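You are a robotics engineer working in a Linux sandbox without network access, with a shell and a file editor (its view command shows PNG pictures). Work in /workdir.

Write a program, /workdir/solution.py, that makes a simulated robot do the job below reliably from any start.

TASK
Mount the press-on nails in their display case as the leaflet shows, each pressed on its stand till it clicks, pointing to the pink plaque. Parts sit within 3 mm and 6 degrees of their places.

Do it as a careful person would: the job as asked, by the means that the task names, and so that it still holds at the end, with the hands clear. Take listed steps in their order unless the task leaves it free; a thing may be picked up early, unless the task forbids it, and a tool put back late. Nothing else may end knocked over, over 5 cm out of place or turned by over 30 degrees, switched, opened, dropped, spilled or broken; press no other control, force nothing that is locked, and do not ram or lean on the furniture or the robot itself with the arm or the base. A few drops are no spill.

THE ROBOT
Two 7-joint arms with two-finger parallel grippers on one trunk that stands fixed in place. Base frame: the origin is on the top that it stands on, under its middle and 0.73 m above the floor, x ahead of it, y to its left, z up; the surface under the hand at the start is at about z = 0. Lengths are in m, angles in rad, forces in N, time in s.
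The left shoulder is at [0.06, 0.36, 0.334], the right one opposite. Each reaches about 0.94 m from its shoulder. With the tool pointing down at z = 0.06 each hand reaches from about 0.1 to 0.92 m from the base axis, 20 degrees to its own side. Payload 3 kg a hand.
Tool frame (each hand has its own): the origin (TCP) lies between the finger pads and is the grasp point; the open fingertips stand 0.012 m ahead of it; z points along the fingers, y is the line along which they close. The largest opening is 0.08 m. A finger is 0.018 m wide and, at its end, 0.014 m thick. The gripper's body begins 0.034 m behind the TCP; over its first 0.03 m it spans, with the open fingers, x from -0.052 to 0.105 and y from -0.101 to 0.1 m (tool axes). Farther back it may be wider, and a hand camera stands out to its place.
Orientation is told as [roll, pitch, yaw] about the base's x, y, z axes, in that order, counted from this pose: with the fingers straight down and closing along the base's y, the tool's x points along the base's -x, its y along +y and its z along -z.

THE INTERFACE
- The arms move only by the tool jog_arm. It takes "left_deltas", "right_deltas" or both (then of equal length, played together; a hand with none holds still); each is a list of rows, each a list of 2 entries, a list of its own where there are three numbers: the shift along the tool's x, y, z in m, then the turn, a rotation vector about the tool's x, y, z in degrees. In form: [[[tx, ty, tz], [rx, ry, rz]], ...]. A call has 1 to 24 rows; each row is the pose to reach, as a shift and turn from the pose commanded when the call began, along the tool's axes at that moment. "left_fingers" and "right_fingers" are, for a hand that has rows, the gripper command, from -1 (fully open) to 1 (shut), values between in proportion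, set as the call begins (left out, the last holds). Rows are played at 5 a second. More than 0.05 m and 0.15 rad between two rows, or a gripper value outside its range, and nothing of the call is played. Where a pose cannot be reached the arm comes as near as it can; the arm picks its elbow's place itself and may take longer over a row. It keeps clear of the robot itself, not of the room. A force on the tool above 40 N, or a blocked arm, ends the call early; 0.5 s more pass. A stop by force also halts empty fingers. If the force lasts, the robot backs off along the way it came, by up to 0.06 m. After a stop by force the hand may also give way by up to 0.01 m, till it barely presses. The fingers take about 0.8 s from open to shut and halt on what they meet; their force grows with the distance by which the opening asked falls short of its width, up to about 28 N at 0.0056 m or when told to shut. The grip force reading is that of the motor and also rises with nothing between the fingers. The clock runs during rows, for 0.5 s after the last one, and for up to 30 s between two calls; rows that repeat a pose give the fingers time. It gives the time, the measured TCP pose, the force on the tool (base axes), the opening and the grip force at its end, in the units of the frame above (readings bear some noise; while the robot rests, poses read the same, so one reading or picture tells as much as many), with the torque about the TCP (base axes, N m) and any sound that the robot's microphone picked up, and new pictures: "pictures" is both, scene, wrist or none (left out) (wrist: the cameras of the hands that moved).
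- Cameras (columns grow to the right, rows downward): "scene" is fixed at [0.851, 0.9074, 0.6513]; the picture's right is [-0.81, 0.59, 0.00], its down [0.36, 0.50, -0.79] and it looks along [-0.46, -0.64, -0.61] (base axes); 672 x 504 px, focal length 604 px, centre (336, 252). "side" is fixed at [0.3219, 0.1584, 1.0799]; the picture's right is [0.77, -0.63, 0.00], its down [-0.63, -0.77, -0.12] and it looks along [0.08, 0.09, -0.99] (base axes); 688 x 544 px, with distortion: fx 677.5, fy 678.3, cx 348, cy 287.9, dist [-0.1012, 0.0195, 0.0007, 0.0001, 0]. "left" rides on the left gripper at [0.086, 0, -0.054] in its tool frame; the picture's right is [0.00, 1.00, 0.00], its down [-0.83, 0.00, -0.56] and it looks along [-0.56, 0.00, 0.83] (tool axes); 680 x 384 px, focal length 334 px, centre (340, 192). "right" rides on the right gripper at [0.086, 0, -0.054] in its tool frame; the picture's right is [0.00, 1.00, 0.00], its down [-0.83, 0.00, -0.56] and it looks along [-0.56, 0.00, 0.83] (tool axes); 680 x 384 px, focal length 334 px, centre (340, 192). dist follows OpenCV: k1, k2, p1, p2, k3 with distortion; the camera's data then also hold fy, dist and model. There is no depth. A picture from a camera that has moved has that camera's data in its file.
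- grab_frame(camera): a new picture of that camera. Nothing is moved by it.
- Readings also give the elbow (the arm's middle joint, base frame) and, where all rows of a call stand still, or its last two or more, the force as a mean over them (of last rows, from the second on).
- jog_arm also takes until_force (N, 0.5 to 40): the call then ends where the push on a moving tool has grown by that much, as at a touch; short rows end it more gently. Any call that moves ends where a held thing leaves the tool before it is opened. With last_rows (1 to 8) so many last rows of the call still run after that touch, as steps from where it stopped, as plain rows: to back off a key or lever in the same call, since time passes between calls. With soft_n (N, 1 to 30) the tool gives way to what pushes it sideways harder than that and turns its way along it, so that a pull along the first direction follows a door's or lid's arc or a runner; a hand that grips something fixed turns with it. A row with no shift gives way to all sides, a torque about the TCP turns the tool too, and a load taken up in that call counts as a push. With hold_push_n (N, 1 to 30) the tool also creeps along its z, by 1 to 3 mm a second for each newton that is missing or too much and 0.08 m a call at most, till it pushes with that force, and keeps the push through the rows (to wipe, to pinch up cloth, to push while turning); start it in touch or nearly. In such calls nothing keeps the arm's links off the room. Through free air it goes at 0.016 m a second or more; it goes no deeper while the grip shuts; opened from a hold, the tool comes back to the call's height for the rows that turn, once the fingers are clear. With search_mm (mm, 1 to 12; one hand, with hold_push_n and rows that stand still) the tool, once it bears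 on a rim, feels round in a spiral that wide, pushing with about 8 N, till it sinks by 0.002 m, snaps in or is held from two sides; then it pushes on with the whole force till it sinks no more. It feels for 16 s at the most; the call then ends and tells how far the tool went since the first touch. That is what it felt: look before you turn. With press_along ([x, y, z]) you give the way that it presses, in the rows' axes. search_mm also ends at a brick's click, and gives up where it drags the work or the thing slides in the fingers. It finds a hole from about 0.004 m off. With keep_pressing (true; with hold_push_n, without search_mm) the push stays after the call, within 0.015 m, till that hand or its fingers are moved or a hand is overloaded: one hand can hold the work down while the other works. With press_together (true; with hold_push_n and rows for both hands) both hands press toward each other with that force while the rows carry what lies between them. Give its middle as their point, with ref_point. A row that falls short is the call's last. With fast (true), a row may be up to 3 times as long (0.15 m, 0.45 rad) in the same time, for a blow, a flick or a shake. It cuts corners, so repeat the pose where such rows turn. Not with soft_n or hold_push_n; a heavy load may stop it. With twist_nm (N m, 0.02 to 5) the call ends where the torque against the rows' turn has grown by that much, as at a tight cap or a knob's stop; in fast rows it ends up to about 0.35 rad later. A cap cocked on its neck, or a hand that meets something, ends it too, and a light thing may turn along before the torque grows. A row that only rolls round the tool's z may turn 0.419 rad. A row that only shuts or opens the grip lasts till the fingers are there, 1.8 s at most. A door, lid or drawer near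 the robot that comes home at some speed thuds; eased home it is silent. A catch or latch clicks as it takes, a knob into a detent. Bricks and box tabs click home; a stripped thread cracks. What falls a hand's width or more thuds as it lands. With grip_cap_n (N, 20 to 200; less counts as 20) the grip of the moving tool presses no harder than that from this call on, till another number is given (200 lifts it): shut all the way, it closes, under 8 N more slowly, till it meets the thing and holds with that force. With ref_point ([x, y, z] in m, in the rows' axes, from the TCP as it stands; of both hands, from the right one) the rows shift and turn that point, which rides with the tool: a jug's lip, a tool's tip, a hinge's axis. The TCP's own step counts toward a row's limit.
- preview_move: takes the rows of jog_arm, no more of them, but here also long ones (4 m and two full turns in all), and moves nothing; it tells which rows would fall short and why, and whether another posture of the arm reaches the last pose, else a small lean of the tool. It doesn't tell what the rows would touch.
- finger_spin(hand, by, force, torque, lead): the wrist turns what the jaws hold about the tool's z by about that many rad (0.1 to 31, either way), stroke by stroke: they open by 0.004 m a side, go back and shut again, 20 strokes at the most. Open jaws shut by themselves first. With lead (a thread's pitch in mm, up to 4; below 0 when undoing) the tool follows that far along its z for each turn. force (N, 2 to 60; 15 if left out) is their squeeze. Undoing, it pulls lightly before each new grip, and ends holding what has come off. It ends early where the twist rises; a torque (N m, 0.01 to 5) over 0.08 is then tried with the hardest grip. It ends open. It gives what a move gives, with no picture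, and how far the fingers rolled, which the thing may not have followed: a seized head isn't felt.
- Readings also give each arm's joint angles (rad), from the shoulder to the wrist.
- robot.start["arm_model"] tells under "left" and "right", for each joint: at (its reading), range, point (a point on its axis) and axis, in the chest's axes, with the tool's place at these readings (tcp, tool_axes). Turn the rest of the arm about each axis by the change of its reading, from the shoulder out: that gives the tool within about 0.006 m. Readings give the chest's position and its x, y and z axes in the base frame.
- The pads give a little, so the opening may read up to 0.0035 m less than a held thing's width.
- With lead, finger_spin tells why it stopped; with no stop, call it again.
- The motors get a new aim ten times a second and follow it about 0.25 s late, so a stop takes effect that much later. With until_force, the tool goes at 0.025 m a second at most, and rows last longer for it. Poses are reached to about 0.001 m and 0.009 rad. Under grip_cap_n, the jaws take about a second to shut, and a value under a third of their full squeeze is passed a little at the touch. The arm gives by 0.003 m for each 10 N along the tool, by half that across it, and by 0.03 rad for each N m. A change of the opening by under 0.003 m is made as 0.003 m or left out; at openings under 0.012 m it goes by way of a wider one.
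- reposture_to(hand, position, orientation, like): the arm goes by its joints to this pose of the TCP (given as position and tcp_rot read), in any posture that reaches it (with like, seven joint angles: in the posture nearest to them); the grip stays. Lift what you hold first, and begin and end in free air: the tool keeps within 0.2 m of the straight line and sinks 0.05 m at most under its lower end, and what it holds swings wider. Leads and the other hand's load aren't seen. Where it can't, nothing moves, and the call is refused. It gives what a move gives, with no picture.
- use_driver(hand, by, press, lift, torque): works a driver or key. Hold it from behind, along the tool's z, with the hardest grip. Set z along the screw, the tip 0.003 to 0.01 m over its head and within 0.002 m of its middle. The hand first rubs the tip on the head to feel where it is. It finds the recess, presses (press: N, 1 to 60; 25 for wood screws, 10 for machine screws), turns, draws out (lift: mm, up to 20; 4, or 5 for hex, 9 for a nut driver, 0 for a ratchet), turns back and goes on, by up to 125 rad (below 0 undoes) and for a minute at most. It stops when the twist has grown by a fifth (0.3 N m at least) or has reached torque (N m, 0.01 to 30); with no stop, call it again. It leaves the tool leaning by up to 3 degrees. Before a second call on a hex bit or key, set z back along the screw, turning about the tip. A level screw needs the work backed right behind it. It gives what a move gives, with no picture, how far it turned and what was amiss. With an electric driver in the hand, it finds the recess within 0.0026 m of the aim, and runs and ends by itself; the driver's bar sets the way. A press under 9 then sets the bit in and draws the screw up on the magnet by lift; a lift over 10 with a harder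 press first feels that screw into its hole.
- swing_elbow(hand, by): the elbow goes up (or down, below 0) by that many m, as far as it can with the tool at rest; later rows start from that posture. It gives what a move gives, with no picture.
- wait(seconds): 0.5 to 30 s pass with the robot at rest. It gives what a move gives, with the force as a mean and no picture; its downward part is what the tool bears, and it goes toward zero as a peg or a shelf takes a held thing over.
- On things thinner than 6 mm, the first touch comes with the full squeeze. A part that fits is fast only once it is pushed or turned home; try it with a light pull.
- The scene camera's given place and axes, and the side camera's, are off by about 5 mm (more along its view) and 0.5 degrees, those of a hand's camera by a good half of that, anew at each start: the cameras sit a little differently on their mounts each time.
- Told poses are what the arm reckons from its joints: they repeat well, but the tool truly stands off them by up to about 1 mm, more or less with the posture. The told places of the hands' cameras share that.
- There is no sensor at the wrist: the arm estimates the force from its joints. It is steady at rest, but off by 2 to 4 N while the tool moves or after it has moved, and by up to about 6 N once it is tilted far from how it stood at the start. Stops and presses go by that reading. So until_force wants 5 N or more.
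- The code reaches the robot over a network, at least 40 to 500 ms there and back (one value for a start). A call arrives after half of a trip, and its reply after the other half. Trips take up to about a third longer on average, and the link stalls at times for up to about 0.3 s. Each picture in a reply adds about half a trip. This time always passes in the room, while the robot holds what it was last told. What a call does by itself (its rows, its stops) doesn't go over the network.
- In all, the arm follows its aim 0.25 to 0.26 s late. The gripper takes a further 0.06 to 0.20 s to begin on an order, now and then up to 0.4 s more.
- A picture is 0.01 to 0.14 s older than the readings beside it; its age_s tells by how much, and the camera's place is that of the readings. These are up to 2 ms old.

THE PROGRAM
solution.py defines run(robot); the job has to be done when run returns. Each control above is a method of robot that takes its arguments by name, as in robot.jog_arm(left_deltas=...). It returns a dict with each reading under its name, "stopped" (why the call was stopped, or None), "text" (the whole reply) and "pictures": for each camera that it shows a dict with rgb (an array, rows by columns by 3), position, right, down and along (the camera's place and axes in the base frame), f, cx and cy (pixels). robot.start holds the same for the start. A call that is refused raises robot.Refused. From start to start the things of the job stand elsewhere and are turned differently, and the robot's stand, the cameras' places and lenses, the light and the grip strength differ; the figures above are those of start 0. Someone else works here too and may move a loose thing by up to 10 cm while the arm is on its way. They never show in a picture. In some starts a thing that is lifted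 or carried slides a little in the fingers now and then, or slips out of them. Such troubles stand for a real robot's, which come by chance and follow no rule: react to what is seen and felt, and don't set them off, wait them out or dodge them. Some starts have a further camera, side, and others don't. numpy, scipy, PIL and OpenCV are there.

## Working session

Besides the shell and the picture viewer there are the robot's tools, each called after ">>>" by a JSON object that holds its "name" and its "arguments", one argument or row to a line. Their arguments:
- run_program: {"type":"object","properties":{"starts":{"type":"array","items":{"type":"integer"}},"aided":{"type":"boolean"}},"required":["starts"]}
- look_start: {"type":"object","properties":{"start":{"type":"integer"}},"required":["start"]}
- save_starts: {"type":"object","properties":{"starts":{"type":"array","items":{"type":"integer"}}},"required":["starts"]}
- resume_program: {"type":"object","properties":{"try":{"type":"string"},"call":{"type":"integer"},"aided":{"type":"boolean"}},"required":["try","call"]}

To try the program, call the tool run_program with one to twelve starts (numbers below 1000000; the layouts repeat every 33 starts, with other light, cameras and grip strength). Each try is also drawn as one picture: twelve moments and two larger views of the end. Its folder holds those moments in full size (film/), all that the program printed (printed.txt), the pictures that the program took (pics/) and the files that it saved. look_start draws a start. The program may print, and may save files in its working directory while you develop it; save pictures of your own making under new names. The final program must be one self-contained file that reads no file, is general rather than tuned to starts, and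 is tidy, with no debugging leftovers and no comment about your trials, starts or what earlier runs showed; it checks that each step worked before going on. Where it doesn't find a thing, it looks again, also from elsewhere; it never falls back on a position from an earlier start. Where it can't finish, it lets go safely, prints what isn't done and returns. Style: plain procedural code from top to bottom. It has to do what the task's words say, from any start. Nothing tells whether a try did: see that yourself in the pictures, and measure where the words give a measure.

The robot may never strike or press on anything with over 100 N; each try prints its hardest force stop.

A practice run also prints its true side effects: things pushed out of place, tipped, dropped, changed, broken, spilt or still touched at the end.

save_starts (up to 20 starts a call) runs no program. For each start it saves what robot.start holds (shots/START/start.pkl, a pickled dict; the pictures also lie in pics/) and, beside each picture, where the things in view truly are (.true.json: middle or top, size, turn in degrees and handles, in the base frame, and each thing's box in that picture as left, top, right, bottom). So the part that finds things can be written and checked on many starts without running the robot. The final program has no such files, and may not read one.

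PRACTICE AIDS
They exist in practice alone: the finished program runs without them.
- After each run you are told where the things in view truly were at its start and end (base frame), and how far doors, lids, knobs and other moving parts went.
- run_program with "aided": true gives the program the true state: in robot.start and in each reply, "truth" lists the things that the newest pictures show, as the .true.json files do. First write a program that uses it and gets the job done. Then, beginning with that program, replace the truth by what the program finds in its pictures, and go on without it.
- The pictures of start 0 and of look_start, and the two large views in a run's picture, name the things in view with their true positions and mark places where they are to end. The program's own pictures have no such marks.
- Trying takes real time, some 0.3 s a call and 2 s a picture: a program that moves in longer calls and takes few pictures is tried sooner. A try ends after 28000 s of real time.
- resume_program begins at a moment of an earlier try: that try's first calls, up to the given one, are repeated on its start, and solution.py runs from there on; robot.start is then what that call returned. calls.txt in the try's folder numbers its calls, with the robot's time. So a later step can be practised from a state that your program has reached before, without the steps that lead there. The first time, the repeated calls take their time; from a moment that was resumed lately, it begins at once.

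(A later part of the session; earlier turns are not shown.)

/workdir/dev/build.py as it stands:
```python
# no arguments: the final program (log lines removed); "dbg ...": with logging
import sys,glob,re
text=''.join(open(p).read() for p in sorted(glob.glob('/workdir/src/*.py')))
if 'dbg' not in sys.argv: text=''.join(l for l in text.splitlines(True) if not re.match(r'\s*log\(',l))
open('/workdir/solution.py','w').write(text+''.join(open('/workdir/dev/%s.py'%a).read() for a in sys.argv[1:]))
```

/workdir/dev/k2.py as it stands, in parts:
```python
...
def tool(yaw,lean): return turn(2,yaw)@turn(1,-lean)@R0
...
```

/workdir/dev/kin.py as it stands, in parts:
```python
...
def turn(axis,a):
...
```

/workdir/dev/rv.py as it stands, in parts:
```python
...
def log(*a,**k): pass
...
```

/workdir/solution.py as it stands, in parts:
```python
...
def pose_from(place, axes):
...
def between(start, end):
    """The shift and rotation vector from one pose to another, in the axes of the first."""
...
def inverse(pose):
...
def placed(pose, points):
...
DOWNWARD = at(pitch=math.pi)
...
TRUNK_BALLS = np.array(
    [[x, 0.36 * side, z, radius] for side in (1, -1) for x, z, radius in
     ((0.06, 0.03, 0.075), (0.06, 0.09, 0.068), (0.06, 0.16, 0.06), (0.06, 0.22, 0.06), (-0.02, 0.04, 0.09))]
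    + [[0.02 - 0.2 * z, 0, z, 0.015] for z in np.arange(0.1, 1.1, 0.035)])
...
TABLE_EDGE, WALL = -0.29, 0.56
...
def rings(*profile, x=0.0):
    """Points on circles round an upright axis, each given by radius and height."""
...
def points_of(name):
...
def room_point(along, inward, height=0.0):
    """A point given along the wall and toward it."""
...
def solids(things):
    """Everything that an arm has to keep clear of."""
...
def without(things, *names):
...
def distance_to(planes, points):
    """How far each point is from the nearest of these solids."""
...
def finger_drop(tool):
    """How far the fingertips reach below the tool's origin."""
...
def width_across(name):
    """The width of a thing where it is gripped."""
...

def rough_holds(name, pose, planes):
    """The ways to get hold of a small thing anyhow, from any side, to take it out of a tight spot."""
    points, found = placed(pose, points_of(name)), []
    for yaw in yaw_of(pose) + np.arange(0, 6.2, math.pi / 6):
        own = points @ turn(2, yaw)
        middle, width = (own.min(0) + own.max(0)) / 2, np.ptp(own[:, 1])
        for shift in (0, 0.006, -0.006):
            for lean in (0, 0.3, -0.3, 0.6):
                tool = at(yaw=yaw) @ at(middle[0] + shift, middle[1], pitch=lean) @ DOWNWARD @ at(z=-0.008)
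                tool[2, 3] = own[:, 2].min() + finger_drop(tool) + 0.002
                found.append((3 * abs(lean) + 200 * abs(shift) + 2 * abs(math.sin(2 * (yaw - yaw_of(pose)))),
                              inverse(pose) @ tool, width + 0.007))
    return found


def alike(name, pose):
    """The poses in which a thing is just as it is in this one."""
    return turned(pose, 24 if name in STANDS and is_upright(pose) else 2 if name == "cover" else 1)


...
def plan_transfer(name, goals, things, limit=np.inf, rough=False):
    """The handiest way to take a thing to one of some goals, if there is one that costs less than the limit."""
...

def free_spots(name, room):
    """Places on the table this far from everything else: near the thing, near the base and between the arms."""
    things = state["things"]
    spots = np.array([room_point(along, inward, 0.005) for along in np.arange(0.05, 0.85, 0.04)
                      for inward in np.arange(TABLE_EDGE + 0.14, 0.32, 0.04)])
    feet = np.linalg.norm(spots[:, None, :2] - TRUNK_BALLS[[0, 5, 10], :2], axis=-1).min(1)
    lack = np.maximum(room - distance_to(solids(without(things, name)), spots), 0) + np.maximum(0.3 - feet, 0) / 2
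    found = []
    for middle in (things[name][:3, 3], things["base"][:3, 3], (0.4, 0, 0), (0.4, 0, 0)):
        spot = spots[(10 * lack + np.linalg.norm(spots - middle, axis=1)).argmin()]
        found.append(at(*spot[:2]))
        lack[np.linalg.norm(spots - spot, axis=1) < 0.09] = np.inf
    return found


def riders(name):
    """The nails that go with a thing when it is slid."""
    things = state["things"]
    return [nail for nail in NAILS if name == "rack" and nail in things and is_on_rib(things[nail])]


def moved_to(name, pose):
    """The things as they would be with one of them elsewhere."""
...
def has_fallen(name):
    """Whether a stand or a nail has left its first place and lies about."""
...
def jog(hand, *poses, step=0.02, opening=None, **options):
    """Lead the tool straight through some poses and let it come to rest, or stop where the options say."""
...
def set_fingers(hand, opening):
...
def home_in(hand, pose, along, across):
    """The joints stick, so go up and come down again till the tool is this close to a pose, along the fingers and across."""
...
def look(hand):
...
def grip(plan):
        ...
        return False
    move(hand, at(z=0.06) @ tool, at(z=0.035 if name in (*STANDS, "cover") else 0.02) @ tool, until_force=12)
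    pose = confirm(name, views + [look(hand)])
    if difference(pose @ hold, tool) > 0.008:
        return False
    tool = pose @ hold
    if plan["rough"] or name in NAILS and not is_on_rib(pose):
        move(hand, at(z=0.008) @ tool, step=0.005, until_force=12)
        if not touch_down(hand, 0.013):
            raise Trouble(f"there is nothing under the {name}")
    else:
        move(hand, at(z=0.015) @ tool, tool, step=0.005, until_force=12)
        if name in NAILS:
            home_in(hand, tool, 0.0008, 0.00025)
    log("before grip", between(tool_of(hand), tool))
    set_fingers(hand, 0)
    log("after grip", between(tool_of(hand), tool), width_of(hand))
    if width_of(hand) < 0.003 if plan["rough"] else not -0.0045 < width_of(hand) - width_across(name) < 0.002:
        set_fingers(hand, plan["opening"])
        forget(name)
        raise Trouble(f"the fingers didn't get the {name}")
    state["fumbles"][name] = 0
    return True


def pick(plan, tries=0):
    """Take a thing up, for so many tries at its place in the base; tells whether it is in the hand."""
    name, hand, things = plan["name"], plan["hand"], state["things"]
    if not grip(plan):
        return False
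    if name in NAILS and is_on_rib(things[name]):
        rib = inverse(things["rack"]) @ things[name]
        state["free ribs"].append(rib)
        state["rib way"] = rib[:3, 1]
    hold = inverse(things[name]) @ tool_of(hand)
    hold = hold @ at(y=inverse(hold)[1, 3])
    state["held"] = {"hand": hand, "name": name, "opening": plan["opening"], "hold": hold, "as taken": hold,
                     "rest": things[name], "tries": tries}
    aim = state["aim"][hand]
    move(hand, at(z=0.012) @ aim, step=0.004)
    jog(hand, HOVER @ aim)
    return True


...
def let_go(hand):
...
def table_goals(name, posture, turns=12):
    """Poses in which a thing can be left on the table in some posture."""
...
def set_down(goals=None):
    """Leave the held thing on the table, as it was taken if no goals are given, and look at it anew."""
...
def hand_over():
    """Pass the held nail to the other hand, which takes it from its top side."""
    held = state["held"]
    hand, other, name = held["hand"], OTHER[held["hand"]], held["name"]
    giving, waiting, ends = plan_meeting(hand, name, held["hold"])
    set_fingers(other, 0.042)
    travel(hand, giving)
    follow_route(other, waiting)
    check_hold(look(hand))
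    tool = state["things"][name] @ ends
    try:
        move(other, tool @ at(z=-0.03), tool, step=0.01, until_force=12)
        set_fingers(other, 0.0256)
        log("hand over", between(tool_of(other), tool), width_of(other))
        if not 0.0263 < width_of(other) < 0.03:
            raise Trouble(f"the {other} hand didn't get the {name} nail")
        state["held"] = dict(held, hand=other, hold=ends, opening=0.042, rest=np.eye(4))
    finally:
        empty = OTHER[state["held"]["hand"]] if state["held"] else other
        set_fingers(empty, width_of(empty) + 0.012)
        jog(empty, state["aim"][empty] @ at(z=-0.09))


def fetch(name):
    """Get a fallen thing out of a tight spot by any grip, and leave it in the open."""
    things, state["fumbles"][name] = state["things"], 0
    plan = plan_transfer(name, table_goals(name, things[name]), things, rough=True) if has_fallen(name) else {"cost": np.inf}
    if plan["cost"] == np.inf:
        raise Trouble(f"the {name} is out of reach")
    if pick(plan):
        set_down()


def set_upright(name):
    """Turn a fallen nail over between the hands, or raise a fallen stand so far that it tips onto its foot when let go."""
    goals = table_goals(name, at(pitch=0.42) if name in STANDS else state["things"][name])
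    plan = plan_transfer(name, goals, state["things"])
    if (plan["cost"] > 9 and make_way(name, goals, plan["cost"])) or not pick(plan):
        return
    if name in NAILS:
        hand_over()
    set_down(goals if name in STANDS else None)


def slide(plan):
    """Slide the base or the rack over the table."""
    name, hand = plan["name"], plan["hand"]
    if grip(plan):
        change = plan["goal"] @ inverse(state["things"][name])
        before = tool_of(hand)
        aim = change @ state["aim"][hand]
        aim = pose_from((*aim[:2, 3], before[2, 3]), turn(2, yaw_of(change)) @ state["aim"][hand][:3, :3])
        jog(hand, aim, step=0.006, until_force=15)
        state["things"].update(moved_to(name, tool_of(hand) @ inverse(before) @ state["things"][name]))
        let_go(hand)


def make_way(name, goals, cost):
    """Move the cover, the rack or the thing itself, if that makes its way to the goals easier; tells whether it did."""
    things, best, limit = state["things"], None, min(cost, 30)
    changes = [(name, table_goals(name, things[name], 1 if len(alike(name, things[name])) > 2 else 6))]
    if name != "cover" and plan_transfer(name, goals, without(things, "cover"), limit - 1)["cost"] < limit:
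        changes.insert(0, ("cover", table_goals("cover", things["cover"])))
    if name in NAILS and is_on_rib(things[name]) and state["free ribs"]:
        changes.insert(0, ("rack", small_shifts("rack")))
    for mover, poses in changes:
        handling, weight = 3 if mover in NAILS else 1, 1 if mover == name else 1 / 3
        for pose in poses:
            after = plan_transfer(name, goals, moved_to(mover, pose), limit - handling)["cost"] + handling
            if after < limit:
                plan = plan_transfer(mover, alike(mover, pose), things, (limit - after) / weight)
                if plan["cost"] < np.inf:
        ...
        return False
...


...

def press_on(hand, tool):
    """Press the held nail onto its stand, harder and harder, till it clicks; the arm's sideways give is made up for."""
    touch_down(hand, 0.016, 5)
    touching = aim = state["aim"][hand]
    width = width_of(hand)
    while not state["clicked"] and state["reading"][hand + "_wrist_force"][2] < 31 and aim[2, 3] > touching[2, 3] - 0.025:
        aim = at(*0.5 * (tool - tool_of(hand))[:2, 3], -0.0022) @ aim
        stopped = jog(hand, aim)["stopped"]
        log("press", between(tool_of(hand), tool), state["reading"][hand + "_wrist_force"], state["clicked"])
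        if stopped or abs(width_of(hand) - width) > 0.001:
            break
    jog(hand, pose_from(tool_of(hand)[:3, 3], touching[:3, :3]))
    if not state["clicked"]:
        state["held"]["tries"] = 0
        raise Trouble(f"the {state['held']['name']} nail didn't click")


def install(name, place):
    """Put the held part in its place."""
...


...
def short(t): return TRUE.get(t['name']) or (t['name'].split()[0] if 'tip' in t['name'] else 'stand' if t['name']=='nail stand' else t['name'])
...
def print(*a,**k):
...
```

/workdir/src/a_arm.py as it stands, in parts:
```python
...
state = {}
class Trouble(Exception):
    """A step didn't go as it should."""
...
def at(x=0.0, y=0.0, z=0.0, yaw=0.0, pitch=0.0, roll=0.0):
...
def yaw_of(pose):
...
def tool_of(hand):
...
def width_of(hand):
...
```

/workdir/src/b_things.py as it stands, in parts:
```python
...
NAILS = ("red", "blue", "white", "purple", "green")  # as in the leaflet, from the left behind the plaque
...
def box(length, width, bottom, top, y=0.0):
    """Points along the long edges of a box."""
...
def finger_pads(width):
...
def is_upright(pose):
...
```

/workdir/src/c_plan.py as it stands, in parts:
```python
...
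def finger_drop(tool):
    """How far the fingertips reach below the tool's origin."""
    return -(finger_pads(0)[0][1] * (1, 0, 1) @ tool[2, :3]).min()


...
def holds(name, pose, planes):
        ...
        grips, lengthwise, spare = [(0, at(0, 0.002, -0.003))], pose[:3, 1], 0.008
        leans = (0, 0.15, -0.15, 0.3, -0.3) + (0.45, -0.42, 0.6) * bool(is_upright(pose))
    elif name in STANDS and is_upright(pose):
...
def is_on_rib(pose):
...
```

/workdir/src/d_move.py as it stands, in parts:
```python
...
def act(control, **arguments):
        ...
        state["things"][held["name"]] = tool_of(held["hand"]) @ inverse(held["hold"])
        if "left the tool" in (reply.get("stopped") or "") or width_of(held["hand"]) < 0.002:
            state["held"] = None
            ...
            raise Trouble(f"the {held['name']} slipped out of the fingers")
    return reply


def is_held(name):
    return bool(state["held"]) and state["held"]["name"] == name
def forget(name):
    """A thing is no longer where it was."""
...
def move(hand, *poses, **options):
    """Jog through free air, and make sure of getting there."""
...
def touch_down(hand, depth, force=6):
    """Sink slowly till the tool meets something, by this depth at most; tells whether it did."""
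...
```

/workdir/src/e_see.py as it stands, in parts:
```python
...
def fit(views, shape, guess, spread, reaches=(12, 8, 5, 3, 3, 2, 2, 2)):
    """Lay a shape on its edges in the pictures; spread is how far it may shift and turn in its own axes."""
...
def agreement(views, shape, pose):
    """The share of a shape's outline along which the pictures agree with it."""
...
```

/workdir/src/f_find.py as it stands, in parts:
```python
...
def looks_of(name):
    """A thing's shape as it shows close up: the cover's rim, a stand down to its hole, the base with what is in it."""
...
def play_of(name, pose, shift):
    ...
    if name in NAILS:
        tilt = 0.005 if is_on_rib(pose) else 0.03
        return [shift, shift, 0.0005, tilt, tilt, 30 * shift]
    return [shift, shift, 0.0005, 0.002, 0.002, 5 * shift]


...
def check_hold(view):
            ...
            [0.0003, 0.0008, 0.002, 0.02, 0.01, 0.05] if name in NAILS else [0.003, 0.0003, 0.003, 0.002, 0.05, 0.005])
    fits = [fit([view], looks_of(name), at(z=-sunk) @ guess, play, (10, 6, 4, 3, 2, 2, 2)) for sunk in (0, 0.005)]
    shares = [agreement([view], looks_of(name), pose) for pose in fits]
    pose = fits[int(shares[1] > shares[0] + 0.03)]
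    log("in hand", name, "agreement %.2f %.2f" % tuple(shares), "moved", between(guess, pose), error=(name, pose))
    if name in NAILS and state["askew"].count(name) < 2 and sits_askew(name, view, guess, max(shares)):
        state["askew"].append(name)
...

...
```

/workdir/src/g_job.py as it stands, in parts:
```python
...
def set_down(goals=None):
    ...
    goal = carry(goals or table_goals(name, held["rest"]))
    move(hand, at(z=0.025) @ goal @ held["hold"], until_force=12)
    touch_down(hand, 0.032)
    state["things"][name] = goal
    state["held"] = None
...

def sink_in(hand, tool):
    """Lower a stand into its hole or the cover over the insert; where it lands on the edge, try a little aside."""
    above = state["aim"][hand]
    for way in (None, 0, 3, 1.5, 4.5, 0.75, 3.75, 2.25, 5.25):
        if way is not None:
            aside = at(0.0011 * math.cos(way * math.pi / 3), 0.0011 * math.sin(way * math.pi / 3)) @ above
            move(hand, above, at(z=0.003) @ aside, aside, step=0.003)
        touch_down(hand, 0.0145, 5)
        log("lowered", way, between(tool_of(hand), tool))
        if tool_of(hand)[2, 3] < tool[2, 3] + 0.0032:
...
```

```bash
cd /workdir; cp -r src old/src_ctx7; python3 - <<'E'
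def sub(p,old,new):
    s=open(p).read(); assert s.count(old)==1,(p,old,s.count(old)); open(p,'w').write(s.replace(old,new))
def cut(p,a,b,new):
    s=open(p).read(); i=s.index(a); j=s.index(b,i); open(p,'w').write(s[:i]+new+s[j:])
c,d,f,g='src/c_plan.py','src/d_move.py','src/f_find.py','src/g_job.py'
cut(d,'''        if "left the tool" in''','''    return reply


def is_held''','''        width = width_of(held["hand"])
        if width < 0.0006 or width > 0.003 and "left the tool" in (reply.get("stopped") or ""):
            state["held"] = None
            state["aim"][held["hand"]] = tool_of(held["hand"])
            forget(held["name"])
            raise Trouble(f"the {held['name']} slipped out of the fingers")
        if abs(width - held.get("width", width)) > 0.0015:
            held["tries"] = 0
''')
sub(c,'''    return -(finger_pads(0)[0][1] * (1, 0, 1) @ tool[2, :3]).min()''','''    return -(box(0.018, 0, 0, 0.0123) @ tool[2, :3]).min()''')
sub(c,'''        leans = (0, 0.15, -0.15, 0.3, -0.3) + (0.45, -0.42, 0.6) * bool(is_upright(pose))''','''        leans = (0, 0.15, -0.15, 0.3, -0.3, 0.45, -0.42, 0.6)[:3 if not is_upright(pose) else 8 if pose[2, 3] > 0.027 else 1]''')
sub(f,'''        tilt = 0.005 if is_on_rib(pose) else 0.03
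        return [shift, shift, 0.0005, tilt, tilt, 30 * shift]''','''        return [shift, shift, 0.0005, 0.003, 0.003, 30 * shift]''')
cut(f,'''    fits = [fit([view], looks_of(name), at(z=-sunk)''','''    log("in hand"''','''    fits = [fit([view], looks_of(name), at(z=-sunk) @ guess, play, (10, 6, 4, 3, 2, 2, 2)) for sunk in (0, 0.005, 0.01, 0.015)]
    shares = [agreement([view], looks_of(name), pose) for pose in fits]
    pose = fits[np.argmax(shares - 0.03 * np.arange(4))]
''')
sub(f,'''"agreement %.2f %.2f" % tuple(shares)''','''"agreement %.2f %.2f" % (shares[0], max(shares[1:]))''')
sub(f,'''    if name in NAILS and state["askew"]''','''    if held["tries"] <= 0 < len(held.get("x", "")):
        pass
    if name in NAILS and state["askew"]''')
sub(f,'''    if held["tries"] <= 0 < len(held.get("x", "")):
        pass
''','')
sub(g,'''    move(hand, at(z=0.025) @ goal @ held["hold"], until_force=12)
    touch_down(hand, 0.032)
''','''    move(hand, at(z=0.05) @ goal @ held["hold"], until_force=12)
    if not touch_down(hand, 0.028):
        touch_down(hand, 0.03)
''')
cut(g,'''def sink_in''','''        touch_down(hand, 0.0145, 5)''','''def sink_in(hand, tool):
    """Lower a stand into its hole or the cover over the insert; where it lands on the edge, try a little aside."""
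    above = state["aim"][hand]
    shifts = sorted(itertools.product(range(-4, 5), (-1, 0, 1)), key=lambda shift: math.hypot(0.6 * shift[0], shift[1]))
    for shift in shifts[:19 if is_held("cover") else 11]:
        if any(shift):
            aside = at(*turn(2, yaw_of(tool)) @ (*shift, 0) * 0.001) @ above
            move(hand, above, at(z=0.003) @ aside, aside, step=0.003)
''')
sub(g,'log("lowered", way,','log("lowered", shift,')
E
grep -n "def grip" -A45 src/g_job.py | sed -n 1,5p; cat dev/exp_hand.py | head -30; cat dev/rv.py | head -60
```

```text
5:def grip(plan):
6-    """Close the fingers on a thing as planned; tells whether it lay where the plan has it."""
7-    name, hand, hold, things = plan["name"], plan["hand"], plan["hold"], state["things"]
8-    log("plan", name, hand, "cost %.1f" % plan["cost"], "lean %.2f" % math.asin((plan["pose"] @ hold)[2, 0]))
9-    things[name] = plan["pose"]

def _run(robot):
    begin(robot); [rise(h,.34) for h in SIDE]; th=state['things']; real=check_hold
    order=[NAILS[(i+int(abs(robot.start['left_position'][0])*1e4))%5] for i in range(5)][:3]
    for n in order:
      stage=0
      for _ in range(9):
        try:
            back_off()
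            if state['held']: set_down()
            find_missing(); t=true_of(n)
            if stage==0 and is_upright(th[n]):
                plan=plan_transfer(n,table_goals(n,th[n]),th)
                if plan['cost']>12: print('@',n,'skip'); break
                if pick(plan):
                    h=state['held']; h['hold']=at(pitch=math.pi)@h['hold']; globals()['check_hold']=lambda v:None
                    try: hand_over()
                    except Trouble:
                        if state['held']: h['hold']=h['as taken']
                        raise
                    finally: globals()['check_hold']=real
                    set_down(); stage=1
            elif not is_upright(th[n]):
                print('@',n,'over, true',t.get('tilt'),end=' '); stage=1; set_upright(n)
            else:
                print('@',n,'up, true',t.get('tilt')); break
        except Trouble as e: print('@ trouble',str(e)[:70]); log('TROUBLE',e)
# replay of logged views
from off import *
import os
def log(*a,**k): pass
class Run:
    def __init__(s,name):
        s.d='/workdir/runs/'+name; s.recs=pickle.load(open(s.d+'/views.pkl','rb'))
        s.files=[f for f in sorted(glob.glob(s.d+'/pics/*.png')) if '/000_' not in f]; s.log=open(s.d+'/log.txt').read().split('\n')
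        s.after={}; k=None
        for l in s.log:
            m=re.match(r'\d+ picture (\d+)',l)
            if m: k=int(m[1])-1; s.after[k]=[]
            elif l.startswith('#') and k is not None: s.after[k].append(l[2:])
    def load(s,k):
        r=s.recs[k]; setup([r]); state.update(pickle.loads(pickle.dumps({x:r[x] for x in ('things','placed','held','mount','table tint','reading')}))); state['last seen']={}
        return r
    def view(s,k):
        r=s.load(k); v=make_view(load_pic(s.files[k]),r['hand']); v['hand']=r['hand']; v['truth']=r['truth']; return v
    def where(s,pat): return [k for k,a in s.after.items() if any(re.search(pat,l) for l in a)]
def runs(pat): return [Run(os.path.basename(d)) for d in sorted(glob.glob('/workdir/runs/'+pat)) if os.path.exists(d+'/views.pkl')]
def short(t): return TRUE.get(t['name']) or (t['name'].split()[0] if 'tip' in t['name'] else 'stand' if t['name']=='nail stand' else t['name'])
def truth_of(v,name,pose):
    c=pose[:3,3] if name in NAILS else placed(pose,(points_of(name).min(0)+points_of(name).max(0))/2)
    ts=[t for t in v['truth'] or [] if short(t)==name.split()[0]]
    if not ts: return None,None
    t=min(ts,key=lambda t:np.linalg.norm(c-t['centre'])); return t,1000*(c-t['centre'])
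def in_tool(v,e):
    t=v['tool']; x=t[:2,0]/np.linalg.norm(t[:2,0]); return np.array([e[:2]@x,e[:2]@t[:2,1],e[2]])
```

```bash
cd /workdir; cat > dev/ed.py <<'E'
def sub(p,old,new):
    s=open(p).read(); assert s.count(old)==1,(p,old,s.count(old)); open(p,'w').write(s.replace(old,new))
def cut(p,a,b,new):
    s=open(p).read(); i=s.index(a); j=s.index(b,i); open(p,'w').write(s[:i]+new+s[j:])
A,B,C,D,E,F,G=['/workdir/src/%s.py'%n for n in 'a_arm b_things c_plan d_move e_see f_find g_job'.split()]
E
cd dev; python3 - <<'EOF'
from ed import *
sub(D,'''        if width < 0.0006 or width > 0.003 and "left the tool" in (reply.get("stopped") or ""):''','''        if width < held["asked"] + 0.0005 or "left the tool" in (reply.get("stopped") or ""):''')
sub(D,'''held.get("width", width)''','''held["width"]''')
cut(C,'def rough_holds','def alike','''def rough_holds(name, pose, planes):
    """The ways to get a small thing out of a tight spot: a stand gripped from any side, a nail under the shut fingertips."""
    points, found = placed(pose, points_of(name)), []
    for yaw, shift, lean in itertools.product(np.arange(0, 6.2, math.pi / 6), (0, 0.005, -0.005), (0, 0.3, -0.3, 0.6)):
        own = points @ turn(2, yaw_of(pose) + yaw)
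        low, middle, high = np.linspace(own.min(0), own.max(0), 3)
        tool = at(yaw=yaw_of(pose) + yaw) @ at(middle[0] + shift, middle[1], pitch=lean) @ DOWNWARD
        if name in NAILS:
            tool, level, opening = tool @ at(0.008 * np.sign(lean), 0, -0.012), high[2], 0
        else:
            tool, level, opening = tool @ at(z=-0.008), low[2] + 0.002, high[1] - low[1] + 0.007
        tool[2, 3] = level + finger_drop(tool)
        if opening or not (lean and shift):
            found.append((3 * abs(lean) + 200 * abs(shift) + 2 * abs(math.sin(2 * yaw)), inverse(pose) @ tool, opening))
    return found


''')
cut(C,'def free_spots','def riders','''def lack_of_room(name, spots, room):
    """How much some spots on the table fall short of having this much room, and of lying well clear of the robot's feet."""
    feet = np.linalg.norm(spots[:, None, :2] - TRUNK_BALLS[[0, 5, 10], :2], axis=-1).min(1)
    return (np.maximum(room - distance_to(solids(without(state["things"], name)), spots), 0) + np.maximum(0.3 - feet, 0) / 2
            + np.maximum(TABLE_EDGE + 0.14 - spots @ state["inward"], 0))


def free_spots(name, room):
    """Places on the table this far from everything else: near the thing, near the base and between the arms."""
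    things = state["things"]
    spots = np.array([room_point(along, inward, 0.005) for along in np.arange(0.05, 0.85, 0.04)
                      for inward in np.arange(TABLE_EDGE + 0.14, 0.32, 0.04)])
    lack, found = lack_of_room(name, spots, room), []
    for middle in (things[name][:3, 3], things["base"][:3, 3], (0.4, 0, 0), (0.4, 0, 0)):
        spot = spots[(10 * lack + np.linalg.norm(spots - middle, axis=1)).argmin()]
        found.append(at(*spot[:2]))
        lack[np.linalg.norm(spots - spot, axis=1) < 0.09] = np.inf
    return found


def drags(name):
    """Poses to which a fallen nail can be dragged without meeting anything, the roomiest first."""
    pose, others = state["things"][name], solids(without(state["things"], name))
    ends = pose[:3, 3] + rings((0.04, 0), (0.08, 0), (0.12, 0))
    gaps_on_way = distance_to(others[others[:, 4, 3] > pose[2, 3]], np.linspace(pose[:3, 3], ends, 13))
    ends = ends[gaps_on_way.min(0) > np.minimum(gaps_on_way[0] - 0.001, 0.022)]
    lack = lack_of_room(name, ends * (1, 1, 0), 0.07) + 0.05 * np.linalg.norm(ends - pose[:3, 3], axis=1)
    return [pose_from(end, pose[:3, :3]) for end in ends[lack.argsort()]]


''')
cut(G,'''    log("before grip"''','def pick','''    log("before grip", between(tool_of(hand), tool))
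    if plan["opening"]:
        set_fingers(hand, squeeze_for(name))
        log("after grip", between(tool_of(hand), tool), width_of(hand))
        if width_of(hand) < 0.003 if plan["rough"] else not -0.0045 < width_of(hand) - width_across(name) < 0.002:
            set_fingers(hand, plan["opening"])
            forget(name)
            raise Trouble(f"the fingers didn't get the {name}")
    state["fumbles"][name] = 0
    return True


''')
sub(G,'''def grip(plan):''','''def squeeze_for(name):
    """The opening to ask for: on a nail just enough for the full grip, so that the fingers can't snap shut over it."""
    return width_across(name) - 0.007 if name in NAILS else 0


def grip(plan):''')
sub(G,'touch_down(hand, 0.013)','touch_down(hand, 0.018)')
sub(G,'''                     "rest": things[name], "tries": tries}''','''                     "rest": things[name], "tries": tries, "asked": squeeze_for(name), "width": width_of(hand)}''')
sub(G,'opening=0.042, rest=np.eye(4))','opening=0.042, rest=np.eye(4), asked=0.0256, width=width_of(other))')
cut(G,'def fetch','def set_upright','''def fetch(name):
    """Get a fallen thing out of a tight spot into the open: a nail is dragged, a stand is taken by any grip."""
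    things, state["fumbles"][name] = state["things"], 0
    choices = [[pose] for pose in drags(name)[:18:3]] if name in NAILS else [table_goals(name, things[name])]
    plans = (plan_transfer(name, goals, things, rough=True) for goals in choices if has_fallen(name))
    plan = next((plan for plan in plans if plan["cost"] < np.inf), None)
    if plan is None:
        raise Trouble(f"the {name} is out of reach")
    if name in NAILS:
        slide(plan)
    elif pick(plan):
        set_down()


''')
cut(G,'def slide','def make_way','''def slide(plan):
    """Slide the base or the rack over the table in the fingers, or a nail under them."""
    name, hand = plan["name"], plan["hand"]
    if not grip(plan):
        return
    change, before = plan["goal"] @ inverse(state["things"][name]), tool_of(hand)
    start = at(z=-0.001 * (name in NAILS)) @ state["aim"][hand]
    end = pose_from((*(change @ start)[:2, 3], start[2, 3]), turn(2, yaw_of(change)) @ start[:3, :3])
    jog(hand, start, end, step=0.007, until_force=15)
    state["things"].update(moved_to(name, tool_of(hand) @ inverse(before) @ state["things"][name]))
    if name in NAILS:
        forget(name)
    else:
        let_go(hand)


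''')
cut(G,'def press_on','def install','''def press_on(hand, tool):
    """Press the held nail onto its stand, harder and harder, till it clicks; the arm's sideways give is made up for."""
    touch_down(hand, 0.016, 5)
    touching = aim = state["aim"][hand]
    width, height = width_of(hand), tool_of(hand)[2, 3]
    while not state["clicked"] and state["reading"][hand + "_wrist_force"][2] < 31 and aim[2, 3] > touching[2, 3] - 0.025:
        aim = at(*0.5 * (tool - tool_of(hand))[:2, 3], -0.0022) @ aim
        stopped = jog(hand, aim)["stopped"]
        log("press", between(tool_of(hand), tool), state["reading"][hand + "_wrist_force"], state["clicked"])
        if stopped or abs(width_of(hand) - width) > 0.0004 or tool_of(hand)[2, 3] < height - 0.003:
            break
    jog(hand, pose_from(tool_of(hand)[:3, 3], touching[:3, :3]))
    if not state["clicked"]:
        state["held"]["tries"] = 0
        raise Trouble(f"the {state['held']['name']} nail didn't click")


''')
EOF
cat > exp_snap.py <<'EOF'

def true_of(n):
    return next((t for t in state['robot'].truth if short(t)==n),None)
_press=press_on; _tried=set()
def press_on(hand, tool):
    held=state['held']; n=held['name']
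    if n in _tried: return _press(hand,tool)
    _tried.add(n); seed=int(abs(state['robot'].start['left_position'][0])*1e4)+int(abs(state['robot'].start['right_position'][0])*1e4)
    kind=('y+','y-','x','roll','pitch')[(NAILS.index(n)+seed)%5]; sg=1 if (seed//5)%2 else -1
    goal=tool@inverse(held['hold']); look(hand); out=[]
    for k in (5,4,3,2,1,0):
        off={'y+':at(y=.0007*k),'y-':at(y=-.0007*k),'x':at(x=sg*.0005*k),'roll':at(0,.0018,.003,pitch=sg*.045*k)@at(0,-.0018,-.003),'pitch':at(0,.0018,.003,roll=sg*.045*k)@at(0,-.0018,-.003)}[kind]
        t=goal@off@held['hold']
        jog(hand,at(z=.013)@t,at(z=.008)@t,step=.003); home_in(hand,at(z=.008)@t,.0003,.0003)
        f0=state['reading'][hand+'_wrist_force'][2]
        touch_down(hand,.014,5); aim=state['aim'][hand]; z0=tool_of(hand)[2,3]; w=width_of(hand)
        for _ in range(12):
            aim=at(*.6*(t-tool_of(hand))[:2,3],-.0012)@aim; jog(hand,aim); F=state['reading'][hand+'_wrist_force'][2]-f0
            log('exp',n,kind,sg,k,between(goal,tool_of(hand)@inverse(held['hold'])),'F %.1f'%F,'w',width_of(hand),'g',state['reading'][hand+'_grasp_force'],state['clicked'])
            if state['clicked'] or F>16 or tool_of(hand)[2,3]<z0-.0022 or abs(width_of(hand)-w)>.0003: break
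        if state['clicked']:
            jog(hand, pose_from(tool_of(hand)[:3, 3], aim[:3, :3])); return
        jog(hand,at(z=.008)@t,step=.003); look(hand); log('exp tilt',true_of(n)['tilt'],between(state['things'][n],at(*true_of(n)['centre'])))
    _press(hand,tool)
EOF
cd ..; python3 dev/build.py dbg exp_snap; python3 -c "import solution"; python3 - <<'EOF'
import sys; sys.path.insert(0,'/workdir')
from solution import *
for lean in (.3,-.3):
    t=at(pitch=lean)@DOWNWARD@at(0.008*np.sign(lean),0,-0.012); p=placed(t,[[.009,0,.012],[-.009,0,.012]]); print(lean,p.round(4))
EOF
```

```text
(no output)
```

```bash
cd /workdir; python3 - <<'EOF'
import sys; sys.path.insert(0,'/workdir')
from solution import at,DOWNWARD,placed,np
for lean in (.3,-.3):
    t=at(pitch=lean)@DOWNWARD@at(0.008*np.sign(lean),0,-0.012); p=placed(t,[[.009,0,.012],[-.009,0,.012]]); print(lean,p.round(4).tolist())
EOF
```

```text
0.3 [[-0.0162, 0.0, 0.005], [0.001, 0.0, -0.0003]]
-0.3 [[-0.001, 0.0, -0.0003], [0.0162, 0.0, 0.005]]
```

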